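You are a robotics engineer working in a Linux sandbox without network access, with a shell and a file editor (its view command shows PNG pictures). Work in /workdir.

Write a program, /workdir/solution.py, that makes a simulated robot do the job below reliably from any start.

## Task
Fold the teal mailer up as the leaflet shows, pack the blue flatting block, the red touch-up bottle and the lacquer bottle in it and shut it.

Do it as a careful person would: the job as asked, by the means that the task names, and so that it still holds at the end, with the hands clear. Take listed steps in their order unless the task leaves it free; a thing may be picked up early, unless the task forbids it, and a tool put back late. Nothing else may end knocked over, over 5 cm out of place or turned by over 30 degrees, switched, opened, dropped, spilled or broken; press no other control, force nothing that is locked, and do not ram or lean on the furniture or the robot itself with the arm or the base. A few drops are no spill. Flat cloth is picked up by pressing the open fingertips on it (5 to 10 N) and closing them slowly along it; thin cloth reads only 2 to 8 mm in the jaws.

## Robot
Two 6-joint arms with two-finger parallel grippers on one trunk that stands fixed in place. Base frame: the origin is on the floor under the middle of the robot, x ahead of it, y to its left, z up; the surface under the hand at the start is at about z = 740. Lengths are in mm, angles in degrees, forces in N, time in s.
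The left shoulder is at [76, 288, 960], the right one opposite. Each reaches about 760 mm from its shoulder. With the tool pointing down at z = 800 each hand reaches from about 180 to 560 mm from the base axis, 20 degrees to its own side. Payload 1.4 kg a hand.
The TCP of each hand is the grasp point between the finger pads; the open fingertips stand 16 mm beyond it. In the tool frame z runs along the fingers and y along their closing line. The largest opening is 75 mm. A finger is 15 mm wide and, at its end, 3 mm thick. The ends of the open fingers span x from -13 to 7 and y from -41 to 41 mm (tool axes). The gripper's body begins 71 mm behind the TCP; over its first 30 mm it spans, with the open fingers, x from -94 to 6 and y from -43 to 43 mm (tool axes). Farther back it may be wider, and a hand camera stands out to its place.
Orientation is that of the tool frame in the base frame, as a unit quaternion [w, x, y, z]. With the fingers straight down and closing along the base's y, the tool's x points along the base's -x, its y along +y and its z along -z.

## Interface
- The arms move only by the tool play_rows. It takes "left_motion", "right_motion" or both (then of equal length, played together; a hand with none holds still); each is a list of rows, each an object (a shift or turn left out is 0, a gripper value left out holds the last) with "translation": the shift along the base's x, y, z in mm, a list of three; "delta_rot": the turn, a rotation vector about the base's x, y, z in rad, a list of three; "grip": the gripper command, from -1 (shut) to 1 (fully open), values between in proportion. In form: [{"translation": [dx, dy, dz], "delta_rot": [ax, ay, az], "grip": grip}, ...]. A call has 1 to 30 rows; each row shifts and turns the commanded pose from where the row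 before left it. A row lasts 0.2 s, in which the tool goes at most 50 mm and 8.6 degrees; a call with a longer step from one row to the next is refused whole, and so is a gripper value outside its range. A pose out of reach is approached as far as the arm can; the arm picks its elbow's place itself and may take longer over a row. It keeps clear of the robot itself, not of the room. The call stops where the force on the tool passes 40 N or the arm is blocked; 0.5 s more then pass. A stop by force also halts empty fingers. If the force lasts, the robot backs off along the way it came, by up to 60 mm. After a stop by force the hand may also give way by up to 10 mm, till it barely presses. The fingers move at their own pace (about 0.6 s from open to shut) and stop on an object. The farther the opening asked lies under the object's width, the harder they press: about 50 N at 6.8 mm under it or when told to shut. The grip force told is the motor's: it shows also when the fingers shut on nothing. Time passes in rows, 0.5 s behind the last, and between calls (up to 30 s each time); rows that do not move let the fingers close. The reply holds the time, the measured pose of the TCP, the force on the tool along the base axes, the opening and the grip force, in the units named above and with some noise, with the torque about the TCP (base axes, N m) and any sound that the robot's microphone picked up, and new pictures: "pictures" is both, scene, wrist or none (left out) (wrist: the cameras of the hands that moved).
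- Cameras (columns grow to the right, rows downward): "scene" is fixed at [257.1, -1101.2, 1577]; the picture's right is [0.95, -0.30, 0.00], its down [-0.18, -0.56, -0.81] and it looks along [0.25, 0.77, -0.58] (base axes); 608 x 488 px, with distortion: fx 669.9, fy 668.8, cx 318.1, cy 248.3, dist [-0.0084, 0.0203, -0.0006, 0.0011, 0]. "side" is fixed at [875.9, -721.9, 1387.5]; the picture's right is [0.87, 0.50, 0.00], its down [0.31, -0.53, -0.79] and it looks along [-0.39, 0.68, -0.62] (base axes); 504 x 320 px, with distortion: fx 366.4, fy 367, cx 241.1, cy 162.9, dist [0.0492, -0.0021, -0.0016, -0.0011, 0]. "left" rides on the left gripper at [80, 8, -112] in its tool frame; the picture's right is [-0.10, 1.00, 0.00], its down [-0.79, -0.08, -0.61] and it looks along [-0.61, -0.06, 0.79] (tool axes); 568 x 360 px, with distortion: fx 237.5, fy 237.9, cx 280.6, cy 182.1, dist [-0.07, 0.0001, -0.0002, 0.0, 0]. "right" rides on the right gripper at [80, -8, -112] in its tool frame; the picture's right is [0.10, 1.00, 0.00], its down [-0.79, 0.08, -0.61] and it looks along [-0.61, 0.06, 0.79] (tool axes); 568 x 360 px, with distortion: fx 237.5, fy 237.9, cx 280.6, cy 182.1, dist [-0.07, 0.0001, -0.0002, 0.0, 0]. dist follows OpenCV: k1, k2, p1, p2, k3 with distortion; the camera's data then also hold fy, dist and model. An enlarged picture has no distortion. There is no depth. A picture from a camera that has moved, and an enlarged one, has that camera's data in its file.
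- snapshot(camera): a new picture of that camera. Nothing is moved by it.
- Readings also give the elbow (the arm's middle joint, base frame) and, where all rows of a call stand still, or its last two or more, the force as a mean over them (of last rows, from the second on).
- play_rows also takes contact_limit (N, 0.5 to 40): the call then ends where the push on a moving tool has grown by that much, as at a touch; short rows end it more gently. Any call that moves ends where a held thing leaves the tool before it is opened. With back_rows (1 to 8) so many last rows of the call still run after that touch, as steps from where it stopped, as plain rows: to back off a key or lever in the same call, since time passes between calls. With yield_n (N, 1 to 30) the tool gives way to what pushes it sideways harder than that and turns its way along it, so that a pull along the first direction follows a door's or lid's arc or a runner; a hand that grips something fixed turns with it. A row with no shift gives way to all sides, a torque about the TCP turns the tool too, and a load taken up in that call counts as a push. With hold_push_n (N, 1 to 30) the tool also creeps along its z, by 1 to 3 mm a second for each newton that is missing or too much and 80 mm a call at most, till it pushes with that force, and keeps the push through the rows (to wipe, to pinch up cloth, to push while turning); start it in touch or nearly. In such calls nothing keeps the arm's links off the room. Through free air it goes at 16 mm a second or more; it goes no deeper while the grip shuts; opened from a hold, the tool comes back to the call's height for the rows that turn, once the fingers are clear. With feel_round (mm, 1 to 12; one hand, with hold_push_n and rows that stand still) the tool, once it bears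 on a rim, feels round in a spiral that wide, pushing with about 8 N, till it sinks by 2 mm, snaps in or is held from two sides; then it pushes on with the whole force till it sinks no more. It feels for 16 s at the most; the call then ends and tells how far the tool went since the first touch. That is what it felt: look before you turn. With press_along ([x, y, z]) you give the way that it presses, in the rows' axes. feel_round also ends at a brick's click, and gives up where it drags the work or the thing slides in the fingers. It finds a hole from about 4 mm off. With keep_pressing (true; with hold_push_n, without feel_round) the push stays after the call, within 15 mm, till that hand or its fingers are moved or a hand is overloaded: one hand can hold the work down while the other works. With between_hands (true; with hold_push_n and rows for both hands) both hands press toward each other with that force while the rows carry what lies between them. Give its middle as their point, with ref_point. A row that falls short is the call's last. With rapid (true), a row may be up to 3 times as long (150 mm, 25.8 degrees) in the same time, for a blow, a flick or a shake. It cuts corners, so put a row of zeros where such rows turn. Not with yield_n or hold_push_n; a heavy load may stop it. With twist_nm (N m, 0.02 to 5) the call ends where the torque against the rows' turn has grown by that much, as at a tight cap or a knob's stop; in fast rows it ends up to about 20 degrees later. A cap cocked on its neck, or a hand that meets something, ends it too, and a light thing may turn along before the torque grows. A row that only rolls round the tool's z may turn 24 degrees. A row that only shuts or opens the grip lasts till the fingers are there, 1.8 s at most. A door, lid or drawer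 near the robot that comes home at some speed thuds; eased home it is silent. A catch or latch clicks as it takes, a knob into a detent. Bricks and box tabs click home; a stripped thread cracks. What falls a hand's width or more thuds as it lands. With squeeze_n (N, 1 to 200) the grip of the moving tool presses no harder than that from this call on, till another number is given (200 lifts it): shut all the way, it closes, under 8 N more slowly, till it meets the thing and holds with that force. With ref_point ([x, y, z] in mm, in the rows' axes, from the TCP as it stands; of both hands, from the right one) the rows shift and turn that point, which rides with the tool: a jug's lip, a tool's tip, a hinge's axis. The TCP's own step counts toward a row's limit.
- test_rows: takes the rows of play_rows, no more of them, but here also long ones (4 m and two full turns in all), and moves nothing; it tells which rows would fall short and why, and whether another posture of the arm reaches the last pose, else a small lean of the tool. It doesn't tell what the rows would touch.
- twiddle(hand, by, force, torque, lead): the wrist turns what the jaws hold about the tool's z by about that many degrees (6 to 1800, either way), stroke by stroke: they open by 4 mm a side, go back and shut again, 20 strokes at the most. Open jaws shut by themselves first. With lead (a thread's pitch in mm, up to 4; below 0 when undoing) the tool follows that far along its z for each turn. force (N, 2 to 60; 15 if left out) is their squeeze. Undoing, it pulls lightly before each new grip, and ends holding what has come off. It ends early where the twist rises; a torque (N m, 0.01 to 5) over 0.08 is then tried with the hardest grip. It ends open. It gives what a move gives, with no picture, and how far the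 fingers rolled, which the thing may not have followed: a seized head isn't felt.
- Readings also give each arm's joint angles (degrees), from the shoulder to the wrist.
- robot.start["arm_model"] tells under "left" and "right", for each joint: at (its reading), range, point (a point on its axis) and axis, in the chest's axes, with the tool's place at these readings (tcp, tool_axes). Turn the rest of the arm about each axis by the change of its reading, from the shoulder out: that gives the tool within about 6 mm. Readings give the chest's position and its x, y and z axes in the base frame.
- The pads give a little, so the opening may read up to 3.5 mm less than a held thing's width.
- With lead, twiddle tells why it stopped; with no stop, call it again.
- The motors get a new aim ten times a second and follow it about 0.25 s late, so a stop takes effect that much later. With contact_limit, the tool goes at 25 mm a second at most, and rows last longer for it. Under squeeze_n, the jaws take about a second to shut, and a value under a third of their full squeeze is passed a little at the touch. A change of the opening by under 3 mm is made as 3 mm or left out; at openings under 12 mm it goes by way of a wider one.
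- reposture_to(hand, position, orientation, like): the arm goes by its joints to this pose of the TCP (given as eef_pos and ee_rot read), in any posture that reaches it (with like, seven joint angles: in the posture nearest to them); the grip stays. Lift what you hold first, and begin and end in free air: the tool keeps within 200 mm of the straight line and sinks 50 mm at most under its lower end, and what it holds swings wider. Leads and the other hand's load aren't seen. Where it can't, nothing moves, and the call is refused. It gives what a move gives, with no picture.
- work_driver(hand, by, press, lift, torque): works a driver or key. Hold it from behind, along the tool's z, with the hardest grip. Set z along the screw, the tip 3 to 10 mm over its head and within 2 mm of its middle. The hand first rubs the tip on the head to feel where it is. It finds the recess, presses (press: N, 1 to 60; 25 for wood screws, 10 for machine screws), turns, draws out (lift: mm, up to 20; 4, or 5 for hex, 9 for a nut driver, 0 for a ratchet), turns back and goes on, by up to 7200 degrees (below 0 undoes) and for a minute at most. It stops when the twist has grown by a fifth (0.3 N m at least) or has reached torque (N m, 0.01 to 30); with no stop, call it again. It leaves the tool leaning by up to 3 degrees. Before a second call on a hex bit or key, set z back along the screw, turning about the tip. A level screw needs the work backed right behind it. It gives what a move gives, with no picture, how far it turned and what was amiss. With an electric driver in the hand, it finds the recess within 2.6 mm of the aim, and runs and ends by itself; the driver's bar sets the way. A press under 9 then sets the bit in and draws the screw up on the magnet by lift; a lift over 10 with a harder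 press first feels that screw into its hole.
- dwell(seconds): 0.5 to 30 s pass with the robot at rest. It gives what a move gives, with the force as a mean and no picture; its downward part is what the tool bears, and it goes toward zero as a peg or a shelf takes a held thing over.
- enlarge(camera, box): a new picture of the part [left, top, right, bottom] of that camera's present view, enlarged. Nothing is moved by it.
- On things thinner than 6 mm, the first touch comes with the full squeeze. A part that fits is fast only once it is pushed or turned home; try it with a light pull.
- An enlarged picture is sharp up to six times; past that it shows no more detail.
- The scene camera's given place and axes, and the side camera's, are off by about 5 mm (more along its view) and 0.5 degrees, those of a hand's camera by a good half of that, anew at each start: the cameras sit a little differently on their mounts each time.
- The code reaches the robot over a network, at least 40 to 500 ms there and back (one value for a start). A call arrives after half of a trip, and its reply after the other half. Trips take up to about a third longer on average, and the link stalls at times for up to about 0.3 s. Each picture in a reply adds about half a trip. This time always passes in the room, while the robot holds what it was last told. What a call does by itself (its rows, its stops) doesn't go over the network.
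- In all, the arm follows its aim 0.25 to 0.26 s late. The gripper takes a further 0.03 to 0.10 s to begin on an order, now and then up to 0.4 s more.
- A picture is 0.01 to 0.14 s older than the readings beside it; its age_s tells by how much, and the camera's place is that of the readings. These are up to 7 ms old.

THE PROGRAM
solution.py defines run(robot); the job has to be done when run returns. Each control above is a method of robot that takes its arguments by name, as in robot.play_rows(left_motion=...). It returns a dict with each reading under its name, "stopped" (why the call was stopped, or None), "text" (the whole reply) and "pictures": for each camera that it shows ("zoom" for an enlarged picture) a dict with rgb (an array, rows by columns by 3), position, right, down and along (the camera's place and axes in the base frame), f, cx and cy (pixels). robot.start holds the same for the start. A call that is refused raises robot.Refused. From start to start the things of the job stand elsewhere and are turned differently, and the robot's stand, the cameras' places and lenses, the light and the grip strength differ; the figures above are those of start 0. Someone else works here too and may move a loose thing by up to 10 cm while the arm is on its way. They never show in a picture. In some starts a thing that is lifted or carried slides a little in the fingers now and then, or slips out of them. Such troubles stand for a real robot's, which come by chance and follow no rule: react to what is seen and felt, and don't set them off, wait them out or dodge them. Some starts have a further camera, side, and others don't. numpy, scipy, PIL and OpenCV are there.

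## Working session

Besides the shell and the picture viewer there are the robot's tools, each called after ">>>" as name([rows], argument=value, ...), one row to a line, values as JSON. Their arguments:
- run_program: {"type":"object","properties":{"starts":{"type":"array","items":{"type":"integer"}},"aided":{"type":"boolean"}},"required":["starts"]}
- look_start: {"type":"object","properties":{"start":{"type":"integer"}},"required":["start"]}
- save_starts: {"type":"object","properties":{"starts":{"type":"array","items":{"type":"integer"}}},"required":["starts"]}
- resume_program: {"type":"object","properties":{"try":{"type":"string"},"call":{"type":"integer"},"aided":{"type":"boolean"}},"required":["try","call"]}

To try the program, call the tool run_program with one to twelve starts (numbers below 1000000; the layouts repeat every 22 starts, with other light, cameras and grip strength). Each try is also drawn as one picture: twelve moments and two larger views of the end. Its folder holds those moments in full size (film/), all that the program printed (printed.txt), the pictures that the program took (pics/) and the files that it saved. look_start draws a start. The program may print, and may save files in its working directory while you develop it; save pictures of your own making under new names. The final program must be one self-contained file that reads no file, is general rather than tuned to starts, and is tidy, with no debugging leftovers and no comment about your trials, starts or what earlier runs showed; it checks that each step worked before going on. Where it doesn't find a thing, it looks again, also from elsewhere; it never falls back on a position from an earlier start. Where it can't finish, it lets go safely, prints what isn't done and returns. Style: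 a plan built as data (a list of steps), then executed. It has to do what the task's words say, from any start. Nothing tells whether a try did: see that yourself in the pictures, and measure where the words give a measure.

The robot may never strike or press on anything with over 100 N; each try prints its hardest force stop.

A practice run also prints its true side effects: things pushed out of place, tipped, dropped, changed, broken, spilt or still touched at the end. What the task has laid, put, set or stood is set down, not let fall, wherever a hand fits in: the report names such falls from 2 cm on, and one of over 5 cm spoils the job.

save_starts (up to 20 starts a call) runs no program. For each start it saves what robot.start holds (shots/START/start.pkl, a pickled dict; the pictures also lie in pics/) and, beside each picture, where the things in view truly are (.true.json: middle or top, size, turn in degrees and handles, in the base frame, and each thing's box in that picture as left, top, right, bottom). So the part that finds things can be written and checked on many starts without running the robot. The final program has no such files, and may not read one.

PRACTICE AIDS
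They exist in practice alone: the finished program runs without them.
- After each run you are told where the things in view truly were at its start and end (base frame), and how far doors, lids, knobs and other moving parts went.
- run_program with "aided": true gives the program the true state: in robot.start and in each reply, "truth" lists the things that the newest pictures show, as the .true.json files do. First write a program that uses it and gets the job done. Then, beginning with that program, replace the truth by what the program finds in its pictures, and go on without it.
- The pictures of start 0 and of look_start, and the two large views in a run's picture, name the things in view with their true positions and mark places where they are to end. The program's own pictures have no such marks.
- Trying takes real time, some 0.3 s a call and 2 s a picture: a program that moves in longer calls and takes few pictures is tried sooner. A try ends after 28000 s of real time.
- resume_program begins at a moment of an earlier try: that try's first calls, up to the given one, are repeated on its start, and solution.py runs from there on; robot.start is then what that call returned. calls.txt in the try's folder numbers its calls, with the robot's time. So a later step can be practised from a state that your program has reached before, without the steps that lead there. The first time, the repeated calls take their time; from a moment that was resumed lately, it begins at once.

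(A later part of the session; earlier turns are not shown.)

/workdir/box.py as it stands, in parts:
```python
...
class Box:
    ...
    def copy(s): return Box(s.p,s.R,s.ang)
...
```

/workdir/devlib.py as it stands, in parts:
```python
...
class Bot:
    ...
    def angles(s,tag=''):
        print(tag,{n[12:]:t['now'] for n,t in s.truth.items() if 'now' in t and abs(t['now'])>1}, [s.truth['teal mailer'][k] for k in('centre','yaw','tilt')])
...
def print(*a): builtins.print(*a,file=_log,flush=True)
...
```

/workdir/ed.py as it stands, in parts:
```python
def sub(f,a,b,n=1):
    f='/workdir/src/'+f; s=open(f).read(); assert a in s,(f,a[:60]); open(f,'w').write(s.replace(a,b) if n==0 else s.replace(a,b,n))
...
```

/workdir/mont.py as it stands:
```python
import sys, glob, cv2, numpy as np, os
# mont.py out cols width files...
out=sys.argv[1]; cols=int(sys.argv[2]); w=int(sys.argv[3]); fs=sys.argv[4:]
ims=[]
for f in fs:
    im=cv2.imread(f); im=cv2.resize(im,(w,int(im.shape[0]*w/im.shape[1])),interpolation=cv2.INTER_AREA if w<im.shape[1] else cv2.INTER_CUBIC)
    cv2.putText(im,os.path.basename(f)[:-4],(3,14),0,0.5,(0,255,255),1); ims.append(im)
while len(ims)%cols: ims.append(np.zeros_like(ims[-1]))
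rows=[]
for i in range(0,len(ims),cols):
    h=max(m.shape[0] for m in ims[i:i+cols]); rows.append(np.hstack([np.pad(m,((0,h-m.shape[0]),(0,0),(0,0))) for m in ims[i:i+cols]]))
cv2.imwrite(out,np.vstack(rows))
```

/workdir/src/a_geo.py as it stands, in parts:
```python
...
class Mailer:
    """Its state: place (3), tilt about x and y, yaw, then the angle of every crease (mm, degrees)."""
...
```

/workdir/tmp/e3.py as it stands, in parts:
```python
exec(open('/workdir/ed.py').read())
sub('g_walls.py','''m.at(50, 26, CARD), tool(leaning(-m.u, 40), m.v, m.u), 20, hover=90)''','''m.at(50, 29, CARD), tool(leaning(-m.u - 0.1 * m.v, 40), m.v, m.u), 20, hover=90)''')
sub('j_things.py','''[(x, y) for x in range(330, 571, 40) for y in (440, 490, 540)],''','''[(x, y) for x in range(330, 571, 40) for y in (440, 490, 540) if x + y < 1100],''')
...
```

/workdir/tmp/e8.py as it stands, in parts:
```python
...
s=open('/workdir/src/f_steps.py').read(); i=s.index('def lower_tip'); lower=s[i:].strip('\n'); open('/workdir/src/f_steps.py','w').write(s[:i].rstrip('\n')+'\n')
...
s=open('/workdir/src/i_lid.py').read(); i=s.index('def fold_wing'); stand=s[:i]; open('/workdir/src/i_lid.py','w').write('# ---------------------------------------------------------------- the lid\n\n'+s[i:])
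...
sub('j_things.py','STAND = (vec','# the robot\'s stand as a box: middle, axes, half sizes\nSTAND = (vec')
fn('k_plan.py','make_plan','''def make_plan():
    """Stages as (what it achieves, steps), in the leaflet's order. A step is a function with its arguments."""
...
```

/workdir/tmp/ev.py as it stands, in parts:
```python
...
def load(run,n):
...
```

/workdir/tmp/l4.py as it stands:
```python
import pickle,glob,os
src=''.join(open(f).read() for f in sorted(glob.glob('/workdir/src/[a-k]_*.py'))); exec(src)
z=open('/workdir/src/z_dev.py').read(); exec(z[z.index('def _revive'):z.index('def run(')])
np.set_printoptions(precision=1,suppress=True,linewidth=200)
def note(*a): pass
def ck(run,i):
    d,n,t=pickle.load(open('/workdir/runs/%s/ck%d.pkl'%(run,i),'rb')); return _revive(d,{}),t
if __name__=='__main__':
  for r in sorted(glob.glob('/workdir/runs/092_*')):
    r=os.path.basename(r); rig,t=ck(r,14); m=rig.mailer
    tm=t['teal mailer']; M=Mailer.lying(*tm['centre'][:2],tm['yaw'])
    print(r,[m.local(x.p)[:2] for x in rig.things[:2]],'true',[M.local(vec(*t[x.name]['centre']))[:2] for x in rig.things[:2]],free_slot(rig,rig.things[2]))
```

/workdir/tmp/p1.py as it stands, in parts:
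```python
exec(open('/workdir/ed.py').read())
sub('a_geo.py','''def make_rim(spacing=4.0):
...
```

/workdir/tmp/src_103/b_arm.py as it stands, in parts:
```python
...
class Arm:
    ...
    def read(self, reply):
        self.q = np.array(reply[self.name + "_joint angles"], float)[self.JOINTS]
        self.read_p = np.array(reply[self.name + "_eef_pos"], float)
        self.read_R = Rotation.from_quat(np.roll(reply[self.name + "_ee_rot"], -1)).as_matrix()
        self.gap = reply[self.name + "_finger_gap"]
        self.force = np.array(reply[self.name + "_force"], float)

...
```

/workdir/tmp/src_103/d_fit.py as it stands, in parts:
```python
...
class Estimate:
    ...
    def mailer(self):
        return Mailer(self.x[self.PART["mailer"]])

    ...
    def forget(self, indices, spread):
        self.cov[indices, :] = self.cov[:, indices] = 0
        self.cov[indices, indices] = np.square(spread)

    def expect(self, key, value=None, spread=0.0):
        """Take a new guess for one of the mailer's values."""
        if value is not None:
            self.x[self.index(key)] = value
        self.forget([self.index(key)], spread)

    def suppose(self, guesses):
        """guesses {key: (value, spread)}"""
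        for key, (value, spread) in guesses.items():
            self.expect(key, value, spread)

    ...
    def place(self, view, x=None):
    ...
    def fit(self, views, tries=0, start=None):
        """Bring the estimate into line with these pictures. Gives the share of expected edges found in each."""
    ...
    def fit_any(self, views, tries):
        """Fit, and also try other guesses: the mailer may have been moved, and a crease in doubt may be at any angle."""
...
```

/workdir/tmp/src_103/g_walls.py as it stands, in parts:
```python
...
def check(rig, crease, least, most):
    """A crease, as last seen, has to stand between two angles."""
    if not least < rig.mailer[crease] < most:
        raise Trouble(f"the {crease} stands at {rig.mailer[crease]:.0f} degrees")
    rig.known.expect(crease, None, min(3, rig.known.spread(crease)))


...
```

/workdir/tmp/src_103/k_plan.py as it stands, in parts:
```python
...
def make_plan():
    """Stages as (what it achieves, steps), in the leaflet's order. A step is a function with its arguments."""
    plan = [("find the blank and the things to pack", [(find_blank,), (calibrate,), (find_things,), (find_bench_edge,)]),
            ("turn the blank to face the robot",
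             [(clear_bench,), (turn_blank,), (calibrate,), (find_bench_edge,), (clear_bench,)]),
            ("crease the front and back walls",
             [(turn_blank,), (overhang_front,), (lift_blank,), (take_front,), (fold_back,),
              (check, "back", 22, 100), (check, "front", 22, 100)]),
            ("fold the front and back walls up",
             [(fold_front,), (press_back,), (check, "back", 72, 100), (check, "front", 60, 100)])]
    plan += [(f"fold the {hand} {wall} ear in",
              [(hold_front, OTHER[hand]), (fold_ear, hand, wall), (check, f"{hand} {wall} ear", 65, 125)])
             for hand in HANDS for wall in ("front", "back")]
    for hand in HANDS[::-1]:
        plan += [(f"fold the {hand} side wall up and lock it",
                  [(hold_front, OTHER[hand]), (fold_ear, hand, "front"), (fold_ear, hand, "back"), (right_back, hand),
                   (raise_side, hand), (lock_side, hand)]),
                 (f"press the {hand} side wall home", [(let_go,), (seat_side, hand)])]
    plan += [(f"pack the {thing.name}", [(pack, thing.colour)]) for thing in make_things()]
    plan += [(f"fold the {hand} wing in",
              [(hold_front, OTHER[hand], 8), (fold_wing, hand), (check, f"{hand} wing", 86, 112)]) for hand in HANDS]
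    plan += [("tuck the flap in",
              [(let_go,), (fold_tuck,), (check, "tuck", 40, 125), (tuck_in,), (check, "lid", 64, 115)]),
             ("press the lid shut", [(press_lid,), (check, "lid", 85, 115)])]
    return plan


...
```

```bash
cd /workdir; cat > tmp/t105.py <<'E'
import sys,json,glob,pickle,types
def env(S):
    g={}; exec(''.join(open(f).read() for f in sorted(glob.glob(S+'/[a-k]_*.py'))),g); g['note']=lambda *a:None
    g['Estimate'].PART.update(left=slice(0,6),right=slice(18,24)); return g
import numpy as np,cv2
np.set_printoptions(precision=2,suppress=True,linewidth=200)
def pic(n):
    d=json.load(open('/workdir/runs/103_start105/pics/%s.json'%n)); d['rgb']=cv2.imread('/workdir/runs/103_start105/pics/%s.png'%n)[...,::-1]; return d
print({k:v for k,v in pic('739_left').items() if k!='rgb'})
new,old=env('src'),env('tmp/src_103')
sys.path.insert(0,'tmp'); from l4 import ck
base=ck('102_start72',18)[0].mailer.state
for names in (('739_left','740_right','741_zoom'),('753_left','754_right','755_zoom'),('777_left','778_right','779_zoom')):
    def make(g):
        E=g['Estimate']({h:types.SimpleNamespace() for h in ('left','right')}); V=[g['View'](c,pic(n)) for c,n in zip(('left','right','scene'),names)]
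        return E,V
    E,V=make(new); E.x[54:]=base; E.cov[:]=0
    E.suppose({'x':(382,3),'y':(-1,3),'yaw':(-92,1),'lid':(84,0.5)})
    for o in (0,18,36): E.forget(np.arange(o,o+6),np.array([10,10,10,2.5,2.5,2.5])*(0.4 if o==36 else 1))
    c0=E.cov.copy()
    for i in range(3): E.cov=c0.copy(); sh=E.fit(V,200 if i==0 else 0)
    print('calibrated',np.array(sh),E.mailer.state[[0,1,5]])
    for nm,g in (('old',old),('new',new)):
        F,W=make(g); F.x=E.x.copy(); F.cov[:]=0
        F.suppose({'x':(None,8),'y':(None,8),'yaw':(None,4),'lid':(80,8),'tuck':(95,6)})
        sh=F.fit_any([F.place(v) for v in W],30); print(nm,np.array(sh),F.mailer['lid'].round(1),F.mailer['tuck'].round(1))
E
python tmp/t105.py
```

```text
{'position': [242.1, 208.8, 1025.4], 'right': [0.828, 0.5463, 0.1265], 'down': [0.2113, -0.5129, 0.8321], 'along': [0.5195, -0.6622, -0.54], 'f': 237.5, 'cx': 280.6, 'cy': 182.1, 'fy': 237.9, 'dist': [-0.07, 0.0001, -0.0002, 0.0, 0], 'model': 'radial', 'age_s': 0.105}
calibrated [0.7 0.8 0.3] [385.6  -2.8 -90.9]
old [0.6 0.5 0.2] 78.9 94.8
new [0.7 0.7 0.2] 79.3 94.3
calibrated [0.7 0.8 0.3] [384.7  -2.3 -90.9]
old [0.6 0.5 0.2] 79.5 94.8
new [0.8 0.7 0.2] 79.5 94.8
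calibrated [0.7 0.7 0.3] [383.5  -3.  -91. ]
old [0.6 0.6 0.2] 79.5 95.1
new [0.8 0.8 0.2] 78.7 95.1
```

```bash
cd /workdir; cat >> tmp/t105.py <<'E'
names=('739_left','740_right','741_zoom')
E,V=make(new); E.x[54:]=base; E.cov[:]=0
E.suppose({'x':(382,3),'y':(-1,3),'yaw':(-92,1),'lid':(80,0.5)})
for o in (0,18,36): E.forget(np.arange(o,o+6),np.array([10,10,10,2.5,2.5,2.5])*(0.4 if o==36 else 1))
c0=E.cov.copy()
for i in range(3): E.cov=c0.copy(); sh=E.fit(V,200 if i==0 else 0)
for prior in ((80,8),(47,10)):
  for nm,g in (('old',old),('new',new)):
    rng=np.random.default_rng(1); out=[]
    for t in range(24):
        F,W=make(g); F.x=E.x.copy(); F.cov[:]=0
        F.x[[54,55,59]]+=rng.normal(0,[10,10,4])
        for o in (0,18): F.x[o:o+6]+=rng.normal(0,[2,2,2,.4,.4,.4])
        F.suppose({'x':(None,8),'y':(None,8),'yaw':(None,4),'lid':prior,'tuck':(95,6)})
        sh=F.fit_any([F.place(v) for v in W],30); out.append(round(F.mailer['lid']))
    print(prior,nm,out)
E
time python tmp/t105.py | tail -4; P=runs/103_start105/pics; python mont.py m.jpg 4 450 $P/712_right.png $P/720_right.png $P/725_right.png $P/729_right.png $P/713_zoom.png $P/721_zoom.png $P/726_zoom.png $P/730_zoom.png
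```

```text
(80, 8) old [79, 77, 79, 78, 78, 75, 76, 78, 79, 76, 88, 77, 79, 74, 76, 77, 79, 78, 77, 77, 79, 79, 82, 78]
(80, 8) new [79, 76, 79, 80, 79, 77, 77, 79, 76, 78, 75, 81, 78, 76, 79, 77, 81, 78, 77, 76, 83, 76, 86, 77]
(47, 10) old [73, 77, 79, 72, 74, 75, 88, 73, 79, 77, 88, 51, 72, 72, 76, 47, 74, 73, 74, 75, 76, 72, 50, 78]
(47, 10) new [79, 76, 78, 79, 79, 76, 77, 78, 75, 78, 75, 79, 72, 76, 79, 76, 76, 78, 77, 76, 75, 76, 76, 77]
real	7m1.491s
user	7m24.143s
sys	0m0.317s
```

View /workdir/m.jpg

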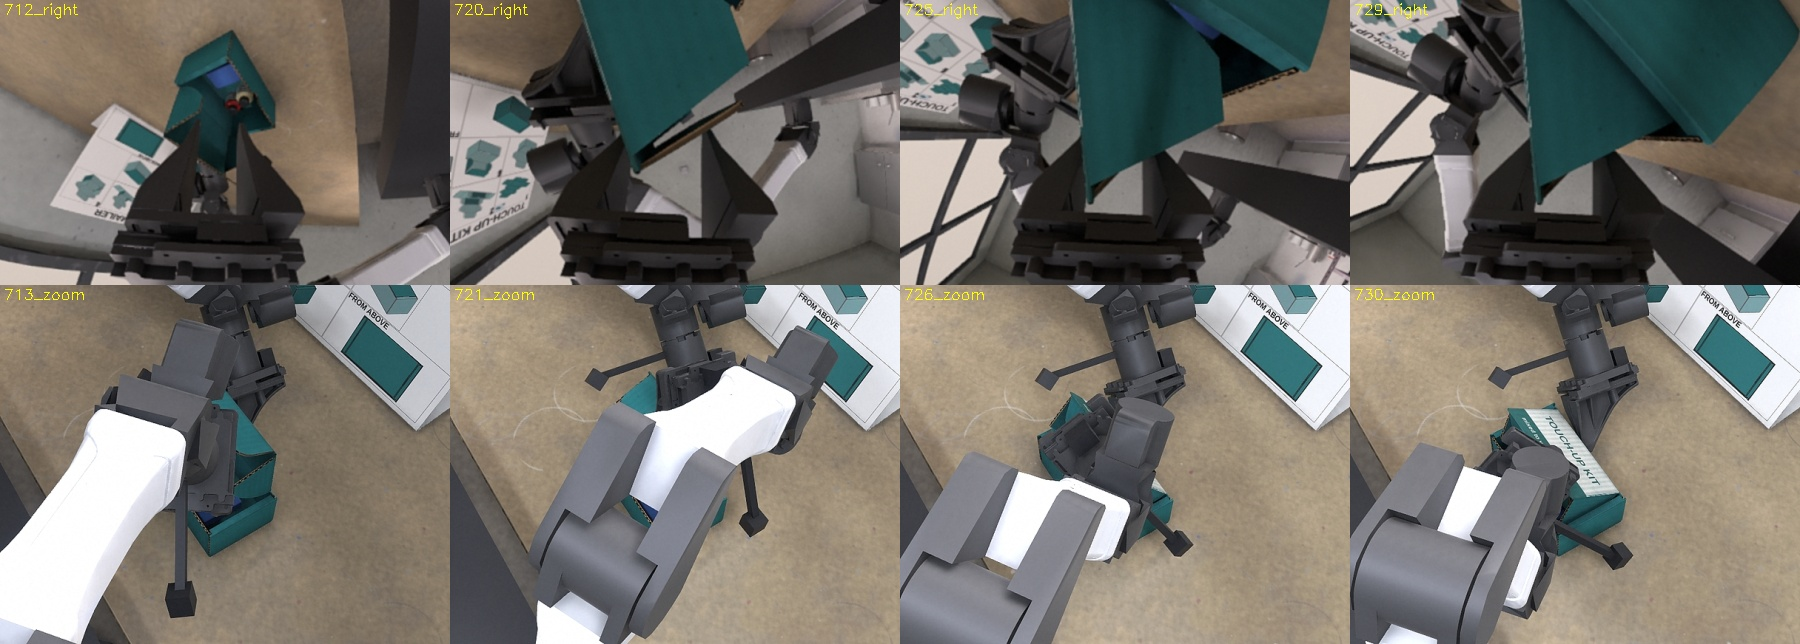

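```bash
cd /workdir; cat > tmp/p2.py <<'E'
exec(open('/workdir/ed.py').read())
sub('g_walls.py','''    """A crease, as last seen, has to stand between two angles."""
    if not least < rig.mailer[crease] < most:
        raise''','''    """A crease, as last seen, has to stand between two angles. If not, the next look searches for it anew."""
    if not least < rig.mailer[crease] < most:
        rig.known.expect(crease, None, 8)
        raise''')
sub('k_plan.py','(check, "lid", 85, 115)','(check, "lid", 88, 115)')
E
python tmp/p2.py; time python tmp/ev.py tmp/src_103 tmp/ev_old2.pkl '-- fold_back' '102_start7[2357]'
```

```text
115
real	1m29.322s
user	2m49.134s
sys	0m1.246s
```

```bash
cd /workdir; time python tmp/ev.py src tmp/ev_new2.pkl '-- fold_back' '102_start7[2357]'; python - <<'E'
import pickle,sys,numpy as np
sys.path.insert(0,'/workdir/tmp')
from l4 import Mailer
A,B=[pickle.load(open('/workdir/tmp/'+f,'rb')) for f in ('ev_old2.pkl','ev_new2.pkl')]
n=0
for a,b in zip(A,B):
    d=b['state']-a['state']
    big=[(k,round(x),round(y),a['T'].get(k)) for k,x,y in zip(Mailer.KEYS,a['state'],b['state']) if abs(x-y)>2]
    if big: print(a['run'],a['n'],a['st'],big,np.round(a['sh'],2),np.round(b['sh'],2))
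print(len(A))
E
```

```text
115
102_start72 637 tuck_in [('lid', 58, 55, 54.5)] [0.4 0.3] [0.4 0.4]
102_start72 650 tuck_in [('lid', 96, 87, 83.4), ('tuck', 80, 95, None)] [0.6 0.6 0.8] [0.7 0.8 0.9]
102_start73 684 tuck_in [('lid', 93, 76, 73.3), ('tuck', 83, 104, 102.7)] [0.7 0.7 0.6] [0.8 0.8 0.8]
102_start73 698 press_lid [('lid', 96, 94, 91.2)] [0.7 0.7 0.8] [0.9 0.8 0.9]
102_start75 672 tuck_in [('lid', 32, 36, 32.9)] [0.4 0.5] [0.1 0.5]
102_start75 691 tuck_in [('tuck', 95, 108, 98.4)] [0.6 0.6 0.5] [0.8 0.8 0.8]
102_start75 705 press_lid [('lid', 96, 94, 91.4)] [0.7 0.7 0.6] [0.9 0.9 0.9]
102_start77 712 tuck_in [('tuck', 95, 112, None)] [0.7 0.6 0.6] [0.8 0.7 0.7]
102_start77 726 press_lid [('lid', 96, 94, 91.4)] [0.7 0.7 0.6] [0.9 0.9 0.7]
115
real	1m32.351s
user	2m54.816s
sys	0m1.085s
```

```bash
cd /workdir; cp solution.py tmp/solution_103.py; python fin.py; python -m pyflakes solution.py; wc -l solution.py; diff tmp/solution_103.py solution.py | head -120; awk 'length>125' solution.py | wc -l
```

```text
undefined: set()
2224 lines
2223 solution.py
121c121,122
<     """Points along all outlines: their panel, place, outward direction and whether they lie on a crease."""
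---
>     """Points along all outlines: their panel, place, the way out of the teal, whether they lie on a crease, and the
>     face that has to be in view (1 the inner, -1 the outer, 0 either)."""
123,124c124
<     for index, name in enumerate(NAMES):
<         outline = PANELS[name][3]
---
>     for name, outline in [(name, PANELS[name][3]) for name in NAMES] + [("lid", LABEL)]:
130c130,131
<             rows += [(index, *point, *out, flag) for point, flag in zip(points, crease)]
---
>             face = -np.ones(n) if outline is LABEL else inside(LABEL, points - 0.4 * out)
>             rows += [(NAMES.index(name), *point, *out, *flags) for point, *flags in zip(points, crease, face)]
132c133
<     return rows[:, 0].astype(int), rows[:, 1:3], rows[:, 3:5], rows[:, 5] > 0
---
>     return rows[:, 0].astype(int), rows[:, 1:3], rows[:, 3:5], rows[:, 5] > 0, rows[:, 6]
142c143,145
< RIM_PANEL, RIM_POINT, RIM_OUT, RIM_CREASE = make_rim()
---
> # the white patch on the lid's outer face
> LABEL = np.array([(-74.4, 114), (-74.4, 183), (74.4, 183), (74.4, 114)])
> RIM_PANEL, RIM_POINT, RIM_OUT, RIM_CREASE, RIM_FACE = make_rim()
407,408c410,412
<         for name, (R, p) in frames.items():
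<             d = (PANELS[name][3] @ R[:, :2].T + p + R[:, 2] * CARD / 2 - self.p) @ self.R
---
> 
>         def paint(outline, R, p, value):
>             d = (outline @ R[:, :2].T + p + R[:, 2] * CARD / 2 - self.p) @ self.R
411,412c415,422
<                 cv2.fillPoly(mask, [np.round(pixels * 8).astype(np.int32)], 1, cv2.LINE_8, 3)
<         return float((self.coarse * mask).sum())
---
>                 cv2.fillPoly(mask, [np.round(pixels * 8).astype(np.int32)], value, cv2.LINE_8, 3)
> 
>         for name, frame in frames.items():
>             paint(PANELS[name][3], *frame, 1)
>         R, p = frames["lid"]
>         if (self.p - p) @ R[:, 2] < 0:
>             paint(LABEL, R, p, 2)
>         return float(self.coarse[mask == 1].sum() - self.coarse[mask == 2].clip(0).sum())
429c439
<     """The points where the picture should show the end of a teal face, against the room or against a cut edge."""
---
>     """The points where the picture should show the end of a teal face: against the room, a cut edge or the label."""
435,436c445,446
<     k = np.flatnonzero(view.shows(view.project(P)) & (np.abs(facing) > 0.15))
<     P, out, along, panel = P[k], out[k], np.cross(normal[k], out[k]), RIM_PANEL[k]
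---
>     k = np.flatnonzero(view.shows(view.project(P)) & (np.abs(facing) > 0.15) & (facing * RIM_FACE >= 0))
>     P, out, along, panel, printed = P[k], out[k], np.cross(normal[k], out[k]), RIM_PANEL[k], RIM_FACE[k] < 0
443,445c453,455
<     cut = np.where(RIM_CREASE[k], 0, CARD * np.maximum(0, -(out * ray).sum(1)))
<     beyond = crossings(frames, view.p, P + across * (cut + 1.2)[:, None]).min(1, initial=np.inf)
<     free = np.isinf(beyond)
---
>     cut = np.where(RIM_CREASE[k] | printed, 0, CARD * np.maximum(0, -(out * ray).sum(1)))
>     beyond = crossings(frames, view.p, P + across * np.where(printed, -4, cut + 1.2)[:, None]).min(1, initial=np.inf)
>     free = np.isinf(beyond) != printed
1387c1397
<     """A crease, as last seen, has to stand between two angles."""
---
>     """A crease, as last seen, has to stand between two angles. If not, the next look searches for it anew."""
1388a1399
>         rig.known.expect(crease, None, 8)
2171c2182
<              ("press the lid shut", [(press_lid,), (check, "lid", 85, 115)])]
---
>              ("press the lid shut", [(press_lid,), (check, "lid", 88, 115)])]
0
python3.13: No module named pyflakes
```

>>> run_program(starts=[113,115,116,117,118,119,120,121,122,123,124,127])

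```text
start 113: the program ran to its end; ended at 1163 s after 582 calls; force stops 0; side effects: none; picture: runs/104_start113/film.png
truly, at the start (base frame, mm): teal mailer middle [435.0, 15.0, 741.0], turned -77.0 degrees; blue flatting block middle [364.0, -286.0, 750.0], turned -155.0 degrees; teal mailer inside top [438.0, 16.0, 743.0], turned -77.0 degrees; red touch-up bottle middle [362.0, 437.0, 760.0], turned 96.0 degrees; lacquer bottle middle [283.0, 208.0, 760.0], turned 169.0 degrees; teal mailer left inner wall middle [392.0, 200.0, 741.0], turned to -0.0 degrees (shut 90.0, open 0.0); teal mailer left wall top middle [400.0, 166.0, 741.0], turned to -0.0 degrees (shut 90.0, open 0.0); teal mailer left outer wall middle [408.0, 131.0, 741.0], turned to -0.0 degrees (shut 90.0, open 0.0); teal mailer left front ear middle [333.0, 99.0, 741.0], turned to -0.0 degrees (shut 90.0, open 0.0); teal mailer left back ear middle [489.0, 134.0, 741.0], turned to 0.0 degrees (shut 90.0, open 0.0); teal mailer front wall middle [355.0, -3.0, 741.0], turned to 0.0 degrees (shut 90.0, open 0.0); teal mailer right front ear middle [380.0, -104.0, 741.0], turned to -0.0 degrees (shut 90.0, open 0.0); teal mailer left lid wing middle [569.0, 147.0, 741.0], turned to 0.0 degrees (shut 90.0, open 0.0); teal mailer back wall middle [514.0, 34.0, 741.0], turned to -0.0 degrees (shut 90.0, open 0.0); teal mailer right outer wall middle [461.0, -100.0, 741.0], turned to -0.0 degrees (shut 90.0, open 0.0); teal mailer right wall top middle [469.0, -135.0, 741.0], turned to -0.0 degrees (shut 90.0, open 0.0)
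truly, at the end (base frame, mm): teal mailer middle [386.0, -5.0, 741.0], turned -93.0 degrees; blue flatting block middle [382.0, -37.0, 753.0], turned 178.0 degrees; teal mailer inside top [390.0, -5.0, 743.0], turned -93.0 degrees; red touch-up bottle middle [410.0, 29.0, 763.0], turned 72.0 degrees; lacquer bottle middle [373.0, 21.0, 763.0], turned -171.0 degrees; teal mailer right wall top middle [382.0, -88.0, 806.0], turned to 93.2 degrees (shut 90.0, open 0.0); teal mailer left wall top middle [390.0, 78.0, 807.0], turned to 90.1 degrees (shut 90.0, open 0.0); teal mailer right front ear middle [354.0, -86.0, 773.0], turned to 89.4 degrees (shut 90.0, open 0.0); teal mailer right outer wall middle [382.0, -91.0, 774.0], turned to 89.6 degrees (shut 90.0, open 0.0); teal mailer left front ear middle [362.0, 79.0, 773.0], turned to 89.4 degrees (shut 90.0, open 0.0); teal mailer right inner wall middle [382.0, -84.0, 774.0], turned to 86.2 degrees (shut 90.0, open 0.0); teal mailer right lid wing middle [384.0, -78.0, 781.0], turned to 92.6 degrees (shut 90.0, open 0.0); teal mailer left outer wall middle [390.0, 81.0, 774.0], turned to 89.6 degrees (shut 90.0, open 0.0); teal mailer right back ear middle [409.0, -89.0, 772.0], turned to 89.4 degrees (shut 90.0, open 0.0); teal mailer left inner wall middle [390.0, 74.0, 775.0], turned to 89.3 degrees (shut 90.0, open 0.0); teal mailer left lid wing middle [392.0, 69.0, 781.0], turned to 89.6 degrees (shut 90.0, open 0.0)
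truly, parts that move: teal mailer left inner wall turns from 90 (shut) to 0 (open) degrees: -0 at the start, -0 to 111.6 on the way, 89.3 at the end; teal mailer left wall top turns from 90 (shut) to 0 (open) degrees: -0 at the start, -0.4 to 98 on the way, 90.1 at the end; teal mailer left outer wall turns from 90 (shut) to 0 (open) degrees: -0 at the start, -0.1 to 90.4 on the way, 89.6 at the end; teal mailer left front ear turns from 90 (shut) to 0 (open) degrees: -0 at the start, -9.6 to 159.4 on the way, 89.4 at the end; teal mailer left back ear turns from 90 (shut) to 0 (open) degrees: 0 at the start, -21.7 to 155.2 on the way, 89.4 at the end; teal mailer front wall turns from 90 (shut) to 0 (open) degrees: 0 at the start, -14.6 to 139.4 on the way, 89.2 at the end; teal mailer right front ear turns from 90 (shut) to 0 (open) degrees: -0 at the start, -9.6 to 155.8 on the way, 89.4 at the end; teal mailer left lid wing turns from 90 (shut) to 0 (open) degrees: 0 at the start, 0 to 151.1 on the way, 89.6 at the end
The mailer is folded, packed and shut.

start 115: the program ran to its end; ended at 1374 s after 740 calls; force stops 1, the hardest at 40 N; side effects: none; picture: runs/104_start115/film.png
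truly, at the start (base frame, mm): teal mailer middle [481.0, 27.0, 741.0], turned -48.0 degrees; blue flatting block middle [435.0, -362.0, 750.0], turned 55.0 degrees; teal mailer inside top [484.0, 30.0, 743.0], turned -48.0 degrees; red touch-up bottle middle [398.0, 280.0, 760.0], turned -3.0 degrees; lacquer bottle middle [496.0, 310.0, 760.0], turned -118.0 degrees; teal mailer left inner wall middle [354.0, 168.0, 741.0], turned to -0.0 degrees (shut 90.0, open 0.0); teal mailer left wall top middle [378.0, 142.0, 741.0], turned to -0.0 degrees (shut 90.0, open 0.0); teal mailer left outer wall middle [402.0, 116.0, 741.0], turned to -0.0 degrees (shut 90.0, open 0.0); teal mailer left back ear middle [471.0, 158.0, 741.0], turned to 0.0 degrees (shut 90.0, open 0.0); teal mailer left front ear middle [352.0, 51.0, 741.0], turned to -0.0 degrees (shut 90.0, open 0.0); teal mailer front wall middle [421.0, -27.0, 741.0], turned to 0.0 degrees (shut 90.0, open 0.0); teal mailer right front ear middle [491.0, -103.0, 741.0], turned to -0.0 degrees (shut 90.0, open 0.0); teal mailer left lid wing middle [535.0, 208.0, 741.0], turned to 0.0 degrees (shut 90.0, open 0.0); teal mailer back wall middle [542.0, 82.0, 741.0], turned to -0.0 degrees (shut 90.0, open 0.0); teal mailer lid middle [601.0, 135.0, 741.0], turned to -0.0 degrees (shut 90.0, open 0.0); teal mailer right outer wall middle [560.0, -61.0, 741.0], turned to -0.0 degrees (shut 90.0, open 0.0)
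truly, at the end (base frame, mm): teal mailer middle [410.0, -40.0, 741.0], turned -97.0 degrees; blue flatting block middle [403.0, -74.0, 753.0], turned -6.0 degrees; teal mailer inside top [414.0, -41.0, 743.0], turned -97.0 degrees; red touch-up bottle middle [434.0, -5.0, 763.0], turned -6.0 degrees; lacquer bottle middle [403.0, -10.0, 763.0], turned -127.0 degrees; teal mailer right wall top middle [401.0, -123.0, 806.0], turned to 93.1 degrees (shut 90.0, open 0.0); teal mailer right front ear middle [373.0, -119.0, 773.0], turned to 89.4 degrees (shut 90.0, open 0.0); teal mailer right outer wall middle [400.0, -126.0, 774.0], turned to 89.6 degrees (shut 90.0, open 0.0); teal mailer right inner wall middle [401.0, -119.0, 774.0], turned to 86.3 degrees (shut 90.0, open 0.0); teal mailer right lid wing middle [403.0, -114.0, 781.0], turned to 91.7 degrees (shut 90.0, open 0.0); teal mailer right back ear middle [427.0, -126.0, 772.0], turned to 89.4 degrees (shut 90.0, open 0.0); teal mailer left wall top middle [419.0, 42.0, 807.0], turned to 89.7 degrees (shut 90.0, open 0.0); teal mailer left front ear middle [391.0, 45.0, 773.0], turned to 89.4 degrees (shut 90.0, open 0.0); teal mailer left outer wall middle [420.0, 45.0, 774.0], turned to 89.6 degrees (shut 90.0, open 0.0); teal mailer left inner wall middle [419.0, 38.0, 775.0], turned to 89.7 degrees (shut 90.0, open 0.0); teal mailer left lid wing middle [420.0, 33.0, 781.0], turned to 91.4 degrees (shut 90.0, open 0.0)
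truly, parts that move: teal mailer left inner wall turns from 90 (shut) to 0 (open) degrees: -0 at the start, -0 to 110.5 on the way, 89.7 at the end; teal mailer left wall top turns from 90 (shut) to 0 (open) degrees: -0 at the start, -0.4 to 98.2 on the way, 89.7 at the end; teal mailer left outer wall turns from 90 (shut) to 0 (open) degrees: -0 at the start, -0.6 to 90.4 on the way, 89.6 at the end; teal mailer left back ear turns from 90 (shut) to 0 (open) degrees: 0 at the start, -10.1 to 156.1 on the way, 89.4 at the end; teal mailer left front ear turns from 90 (shut) to 0 (open) degrees: -0 at the start, -13 to 154.3 on the way, 89.4 at the end; teal mailer front wall turns from 90 (shut) to 0 (open) degrees: 0 at the start, -12.1 to 141.1 on the way, 89.2 at the end; teal mailer right front ear turns from 90 (shut) to 0 (open) degrees: -0 at the start, -13 to 146.5 on the way, 89.4 at the end; teal mailer left lid wing turns from 90 (shut) to 0 (open) degrees: 0 at the start, 0 to 154.6 on the way, 91.4 at the end
Could not crease the front and back walls: the right hand missed the side wall
The mailer is folded, packed and shut.

start 116: the program ran to its end; ended at 1138 s after 603 calls; force stops 0; side effects: none; picture: runs/104_start116/film.png
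truly, at the start (base frame, mm): teal mailer middle [400.0, -65.0, 741.0], turned -51.0 degrees; blue flatting block middle [511.0, -466.0, 750.0], turned 70.0 degrees; teal mailer inside top [403.0, -62.0, 743.0], turned -51.0 degrees; red touch-up bottle middle [486.0, 235.0, 760.0], turned -164.0 degrees; lacquer bottle middle [357.0, 182.0, 760.0], turned 116.0 degrees; teal mailer left inner wall middle [282.0, 83.0, 741.0], turned to -0.0 degrees (shut 90.0, open 0.0); teal mailer left wall top middle [304.0, 56.0, 741.0], turned to -0.0 degrees (shut 90.0, open 0.0); teal mailer left outer wall middle [326.0, 28.0, 741.0], turned to -0.0 degrees (shut 90.0, open 0.0); teal mailer left front ear middle [273.0, -34.0, 741.0], turned to -0.0 degrees (shut 90.0, open 0.0); teal mailer front wall middle [337.0, -115.0, 741.0], turned to 0.0 degrees (shut 90.0, open 0.0); teal mailer left back ear middle [398.0, 66.0, 741.0], turned to 0.0 degrees (shut 90.0, open 0.0); teal mailer right front ear middle [402.0, -196.0, 741.0], turned to -0.0 degrees (shut 90.0, open 0.0); teal mailer left lid wing middle [464.0, 112.0, 741.0], turned to 0.0 degrees (shut 90.0, open 0.0); teal mailer right outer wall middle [474.0, -157.0, 741.0], turned to -0.0 degrees (shut 90.0, open 0.0); teal mailer back wall middle [464.0, -14.0, 741.0], turned to -0.0 degrees (shut 90.0, open 0.0); teal mailer right wall top middle [496.0, -185.0, 741.0], turned to -0.0 degrees (shut 90.0, open 0.0)
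truly, at the end (base frame, mm): teal mailer middle [397.0, -9.0, 741.0], turned -92.0 degrees; blue flatting block middle [396.0, -39.0, 753.0], turned 0.0 degrees; teal mailer inside top [401.0, -9.0, 743.0], turned -92.0 degrees; red touch-up bottle middle [413.0, 27.0, 763.0], turned -178.0 degrees; lacquer bottle middle [382.0, 19.0, 763.0], turned 136.0 degrees; teal mailer right wall top middle [394.0, -92.0, 806.0], turned to 93.5 degrees (shut 90.0, open 0.0); teal mailer right front ear middle [366.0, -91.0, 773.0], turned to 89.4 degrees (shut 90.0, open 0.0); teal mailer right outer wall middle [394.0, -95.0, 774.0], turned to 89.6 degrees (shut 90.0, open 0.0); teal mailer left wall top middle [400.0, 74.0, 807.0], turned to 90.0 degrees (shut 90.0, open 0.0); teal mailer right inner wall middle [394.0, -88.0, 774.0], turned to 85.9 degrees (shut 90.0, open 0.0); teal mailer right lid wing middle [396.0, -83.0, 781.0], turned to 92.6 degrees (shut 90.0, open 0.0); teal mailer left front ear middle [372.0, 74.0, 773.0], turned to 89.4 degrees (shut 90.0, open 0.0); teal mailer right back ear middle [421.0, -93.0, 772.0], turned to 89.5 degrees (shut 90.0, open 0.0); teal mailer left outer wall middle [400.0, 77.0, 774.0], turned to 89.6 degrees (shut 90.0, open 0.0); teal mailer left inner wall middle [399.0, 70.0, 775.0], turned to 89.4 degrees (shut 90.0, open 0.0); teal mailer left lid wing middle [401.0, 66.0, 781.0], turned to 89.2 degrees (shut 90.0, open 0.0)
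truly, parts that move: teal mailer left inner wall turns from 90 (shut) to 0 (open) degrees: -0 at the start, -2.8 to 111.4 on the way, 89.4 at the end; teal mailer left wall top turns from 90 (shut) to 0 (open) degrees: -0 at the start, -3.1 to 98.4 on the way, 90 at the end; teal mailer left outer wall turns from 90 (shut) to 0 (open) degrees: -0 at the start, -6.4 to 90.5 on the way, 89.6 at the end; teal mailer left front ear turns from 90 (shut) to 0 (open) degrees: -0 at the start, -7.8 to 156.2 on the way, 89.4 at the end; teal mailer front wall turns from 90 (shut) to 0 (open) degrees: 0 at the start, -16.9 to 138.8 on the way, 89.2 at the end; teal mailer left back ear turns from 90 (shut) to 0 (open) degrees: 0 at the start, -20.9 to 158.8 on the way, 89.4 at the end; teal mailer right front ear turns from 90 (shut) to 0 (open) degrees: -0 at the start, -7.8 to 151.1 on the way, 89.4 at the end; teal mailer left lid wing turns from 90 (shut) to 0 (open) degrees: 0 at the start, 0 to 151 on the way, 89.2 at the end
The mailer is folded, packed and shut.

start 117: the program ran to its end; ended at 1476 s after 652 calls; force stops 0; side effects: none; picture: runs/104_start117/film.png
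truly, at the start (base frame, mm): teal mailer middle [404.0, -195.0, 741.0], turned -90.0 degrees; blue flatting block middle [529.0, -388.0, 750.0], turned -24.0 degrees; teal mailer inside top [408.0, -195.0, 743.0], turned -90.0 degrees; red touch-up bottle middle [616.0, 90.0, 760.0], turned 159.0 degrees; lacquer bottle middle [436.0, 181.0, 760.0], turned 8.0 degrees; teal mailer front wall middle [322.0, -195.0, 741.0], turned to 0.0 degrees (shut 90.0, open 0.0); teal mailer right front ear middle [323.0, -299.0, 741.0], turned to -0.0 degrees (shut 90.0, open 0.0); teal mailer right outer wall middle [403.0, -314.0, 741.0], turned to -0.0 degrees (shut 90.0, open 0.0); teal mailer left front ear middle [324.0, -91.0, 741.0], turned to -0.0 degrees (shut 90.0, open 0.0); teal mailer right wall top middle [403.0, -350.0, 741.0], turned to -0.0 degrees (shut 90.0, open 0.0); teal mailer back wall middle [485.0, -196.0, 741.0], turned to -0.0 degrees (shut 90.0, open 0.0); teal mailer left outer wall middle [404.0, -77.0, 741.0], turned to -0.0 degrees (shut 90.0, open 0.0); teal mailer right back ear middle [483.0, -300.0, 741.0], turned to 0.0 degrees (shut 90.0, open 0.0); teal mailer right inner wall middle [402.0, -385.0, 741.0], turned to -0.0 degrees (shut 90.0, open 0.0); teal mailer left wall top middle [404.0, -41.0, 741.0], turned to -0.0 degrees (shut 90.0, open 0.0); teal mailer left back ear middle [484.0, -92.0, 741.0], turned to 0.0 degrees (shut 90.0, open 0.0)
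truly, at the end (base frame, mm): teal mailer middle [368.0, -4.0, 741.0], turned -94.0 degrees; blue flatting block middle [365.0, -35.0, 753.0], turned -5.0 degrees; teal mailer inside top [372.0, -4.0, 743.0], turned -94.0 degrees; red touch-up bottle middle [392.0, 34.0, 763.0], turned 157.0 degrees; lacquer bottle middle [360.0, 23.0, 763.0], turned 22.0 degrees; teal mailer left wall top middle [373.0, 79.0, 807.0], turned to 90.0 degrees (shut 90.0, open 0.0); teal mailer right wall top middle [363.0, -86.0, 806.0], turned to 92.7 degrees (shut 90.0, open 0.0); teal mailer left front ear middle [345.0, 80.0, 773.0], turned to 89.4 degrees (shut 90.0, open 0.0); teal mailer left outer wall middle [373.0, 82.0, 774.0], turned to 89.6 degrees (shut 90.0, open 0.0); teal mailer right front ear middle [335.0, -85.0, 773.0], turned to 89.6 degrees (shut 90.0, open 0.0); teal mailer right outer wall middle [362.0, -90.0, 774.0], turned to 89.6 degrees (shut 90.0, open 0.0); teal mailer left inner wall middle [373.0, 75.0, 775.0], turned to 89.4 degrees (shut 90.0, open 0.0); teal mailer left lid wing middle [374.0, 70.0, 781.0], turned to 91.1 degrees (shut 90.0, open 0.0); teal mailer right inner wall middle [363.0, -83.0, 775.0], turned to 86.6 degrees (shut 90.0, open 0.0); teal mailer right lid wing middle [365.0, -76.0, 781.0], turned to 94.8 degrees (shut 90.0, open 0.0); teal mailer left back ear middle [400.0, 77.0, 772.0], turned to 89.4 degrees (shut 90.0, open 0.0)
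truly, parts that move: teal mailer front wall turns from 90 (shut) to 0 (open) degrees: 0 at the start, -13.6 to 140.3 on the way, 89.2 at the end; teal mailer right front ear turns from 90 (shut) to 0 (open) degrees: -0 at the start, -11.9 to 162.7 on the way, 89.6 at the end; teal mailer right outer wall turns from 90 (shut) to 0 (open) degrees: -0 at the start, -2.1 to 90.6 on the way, 89.6 at the end; teal mailer left front ear turns from 90 (shut) to 0 (open) degrees: -0 at the start, -11.9 to 154.6 on the way, 89.4 at the end; teal mailer right wall top turns from 90 (shut) to 0 (open) degrees: -0 at the start, -1.3 to 98.3 on the way, 92.7 at the end; teal mailer back wall turns from 90 (shut) to 0 (open) degrees: -0 at the start, -0.2 to 146.2 on the way, 91.2 at the end; teal mailer left outer wall turns from 90 (shut) to 0 (open) degrees: -0 at the start, -0.4 to 90.4 on the way, 89.6 at the end; teal mailer right back ear turns from 90 (shut) to 0 (open) degrees: 0 at the start, -23 to 163.6 on the way, 89.6 at the end
Could not fold the right wing in: the right wing stands at 86 degrees
The mailer is folded, packed and shut.

start 118: the program ran to its end; ended at 1489 s after 669 calls; force stops 0; side effects: none; picture: runs/104_start118/film.png
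truly, at the start (base frame, mm): teal mailer middle [442.0, 19.0, 741.0], turned 162.0 degrees; blue flatting block middle [457.0, -306.0, 750.0], turned -114.0 degrees; teal mailer inside top [440.0, 15.0, 743.0], turned 162.0 degrees; red touch-up bottle middle [403.0, 218.0, 760.0], turned 129.0 degrees; lacquer bottle middle [560.0, 326.0, 760.0], turned -149.0 degrees; teal mailer right front ear middle [368.0, 127.0, 741.0], turned to -0.0 degrees (shut 90.0, open 0.0); teal mailer right lid wing middle [298.0, -103.0, 741.0], turned to 0.0 degrees (shut 90.0, open 0.0); teal mailer right back ear middle [318.0, -25.0, 741.0], turned to 0.0 degrees (shut 90.0, open 0.0); teal mailer front wall middle [467.0, 96.0, 741.0], turned to 0.0 degrees (shut 90.0, open 0.0); teal mailer right outer wall middle [329.0, 56.0, 741.0], turned to -0.0 degrees (shut 90.0, open 0.0); teal mailer right wall top middle [295.0, 67.0, 741.0], turned to -0.0 degrees (shut 90.0, open 0.0); teal mailer lid middle [391.0, -135.0, 741.0], turned to -0.0 degrees (shut 90.0, open 0.0); teal mailer right inner wall middle [262.0, 78.0, 741.0], turned to -0.0 degrees (shut 90.0, open 0.0); teal mailer back wall middle [416.0, -59.0, 741.0], turned to -0.0 degrees (shut 90.0, open 0.0); teal mailer tuck flap middle [367.0, -207.0, 741.0], turned to -0.0 degrees (shut 90.0, open 0.0); teal mailer left front ear middle [565.0, 62.0, 741.0], turned to -0.0 degrees (shut 90.0, open 0.0)
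truly, at the end (base frame, mm): teal mailer middle [406.0, 1.0, 741.0], turned -89.0 degrees; blue flatting block middle [406.0, -29.0, 753.0], turned -180.0 degrees; teal mailer inside top [410.0, 1.0, 743.0], turned -89.0 degrees; lacquer bottle middle [393.0, 26.0, 763.0], turned -94.0 degrees; teal mailer right wall top middle [407.0, -82.0, 806.0], turned to 92.7 degrees (shut 90.0, open 0.0); teal mailer left wall top middle [405.0, 84.0, 806.0], turned to 91.8 degrees (shut 90.0, open 0.0); teal mailer right outer wall middle [407.0, -85.0, 774.0], turned to 89.6 degrees (shut 90.0, open 0.0); teal mailer right inner wall middle [407.0, -78.0, 775.0], turned to 86.7 degrees (shut 90.0, open 0.0); teal mailer right lid wing middle [409.0, -72.0, 781.0], turned to 92.0 degrees (shut 90.0, open 0.0); teal mailer left front ear middle [377.0, 83.0, 773.0], turned to 89.4 degrees (shut 90.0, open 0.0); teal mailer right back ear middle [434.0, -81.0, 772.0], turned to 89.6 degrees (shut 90.0, open 0.0); teal mailer left outer wall middle [405.0, 87.0, 774.0], turned to 89.6 degrees (shut 90.0, open 0.0); teal mailer left inner wall middle [405.0, 80.0, 775.0], turned to 87.6 degrees (shut 90.0, open 0.0); teal mailer left lid wing middle [407.0, 74.0, 781.0], turned to 93.1 degrees (shut 90.0, open 0.0); teal mailer left back ear middle [432.0, 84.0, 772.0], turned to 89.4 degrees (shut 90.0, open 0.0); teal mailer lid middle [406.0, 1.0, 804.0], turned to 91.5 degrees (shut 90.0, open 0.0)
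truly, parts that move: teal mailer right front ear turns from 90 (shut) to 0 (open) degrees: -0 at the start, -6.7 to 148 on the way, 89.4 at the end; teal mailer right lid wing turns from 90 (shut) to 0 (open) degrees: 0 at the start, 0 to 155.8 on the way, 92 at the end; teal mailer right back ear turns from 90 (shut) to 0 (open) degrees: 0 at the start, -12.2 to 169.3 on the way, 89.6 at the end; teal mailer front wall turns from 90 (shut) to 0 (open) degrees: 0 at the start, -17.3 to 138.2 on the way, 89.2 at the end; teal mailer right outer wall turns from 90 (shut) to 0 (open) degrees: -0 at the start, -6 to 90.4 on the way, 89.6 at the end; teal mailer right wall top turns from 90 (shut) to 0 (open) degrees: -0 at the start, -9.2 to 93.8 on the way, 92.7 at the end; teal mailer lid turns from 90 (shut) to 0 (open) degrees: -0 at the start, -10.9 to 91.5 on the way, 91.5 at the end; teal mailer right inner wall turns from 90 (shut) to 0 (open) degrees: -0 at the start, -9.6 to 111.5 on the way, 86.7 at the end
The mailer is folded, packed and shut.

start 119: the program ran to its end; ended at 1141 s after 645 calls; force stops 0; side effects: none; picture: runs/104_start119/film.png
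truly, at the start (base frame, mm): teal mailer middle [473.0, -108.0, 741.0], turned -73.0 degrees; blue flatting block middle [366.0, -353.0, 750.0], turned -141.0 degrees; teal mailer inside top [476.0, -107.0, 743.0], turned -73.0 degrees; red touch-up bottle middle [492.0, 197.0, 760.0], turned 111.0 degrees; lacquer bottle middle [525.0, 266.0, 760.0], turned 168.0 degrees; teal mailer front wall middle [395.0, -131.0, 741.0], turned to 0.0 degrees (shut 90.0, open 0.0); teal mailer left front ear middle [366.0, -31.0, 741.0], turned to -0.0 degrees (shut 90.0, open 0.0); teal mailer right front ear middle [426.0, -230.0, 741.0], turned to -0.0 degrees (shut 90.0, open 0.0); teal mailer left outer wall middle [439.0, 6.0, 741.0], turned to -0.0 degrees (shut 90.0, open 0.0); teal mailer right outer wall middle [506.0, -221.0, 741.0], turned to -0.0 degrees (shut 90.0, open 0.0); teal mailer left wall top middle [428.0, 40.0, 741.0], turned to -0.0 degrees (shut 90.0, open 0.0); teal mailer right wall top middle [517.0, -256.0, 741.0], turned to -0.0 degrees (shut 90.0, open 0.0); teal mailer left inner wall middle [418.0, 74.0, 741.0], turned to -0.0 degrees (shut 90.0, open 0.0); teal mailer right inner wall middle [527.0, -289.0, 741.0], turned to -0.0 degrees (shut 90.0, open 0.0); teal mailer back wall middle [551.0, -84.0, 741.0], turned to -0.0 degrees (shut 90.0, open 0.0); teal mailer left back ear middle [519.0, 15.0, 741.0], turned to 0.0 degrees (shut 90.0, open 0.0)
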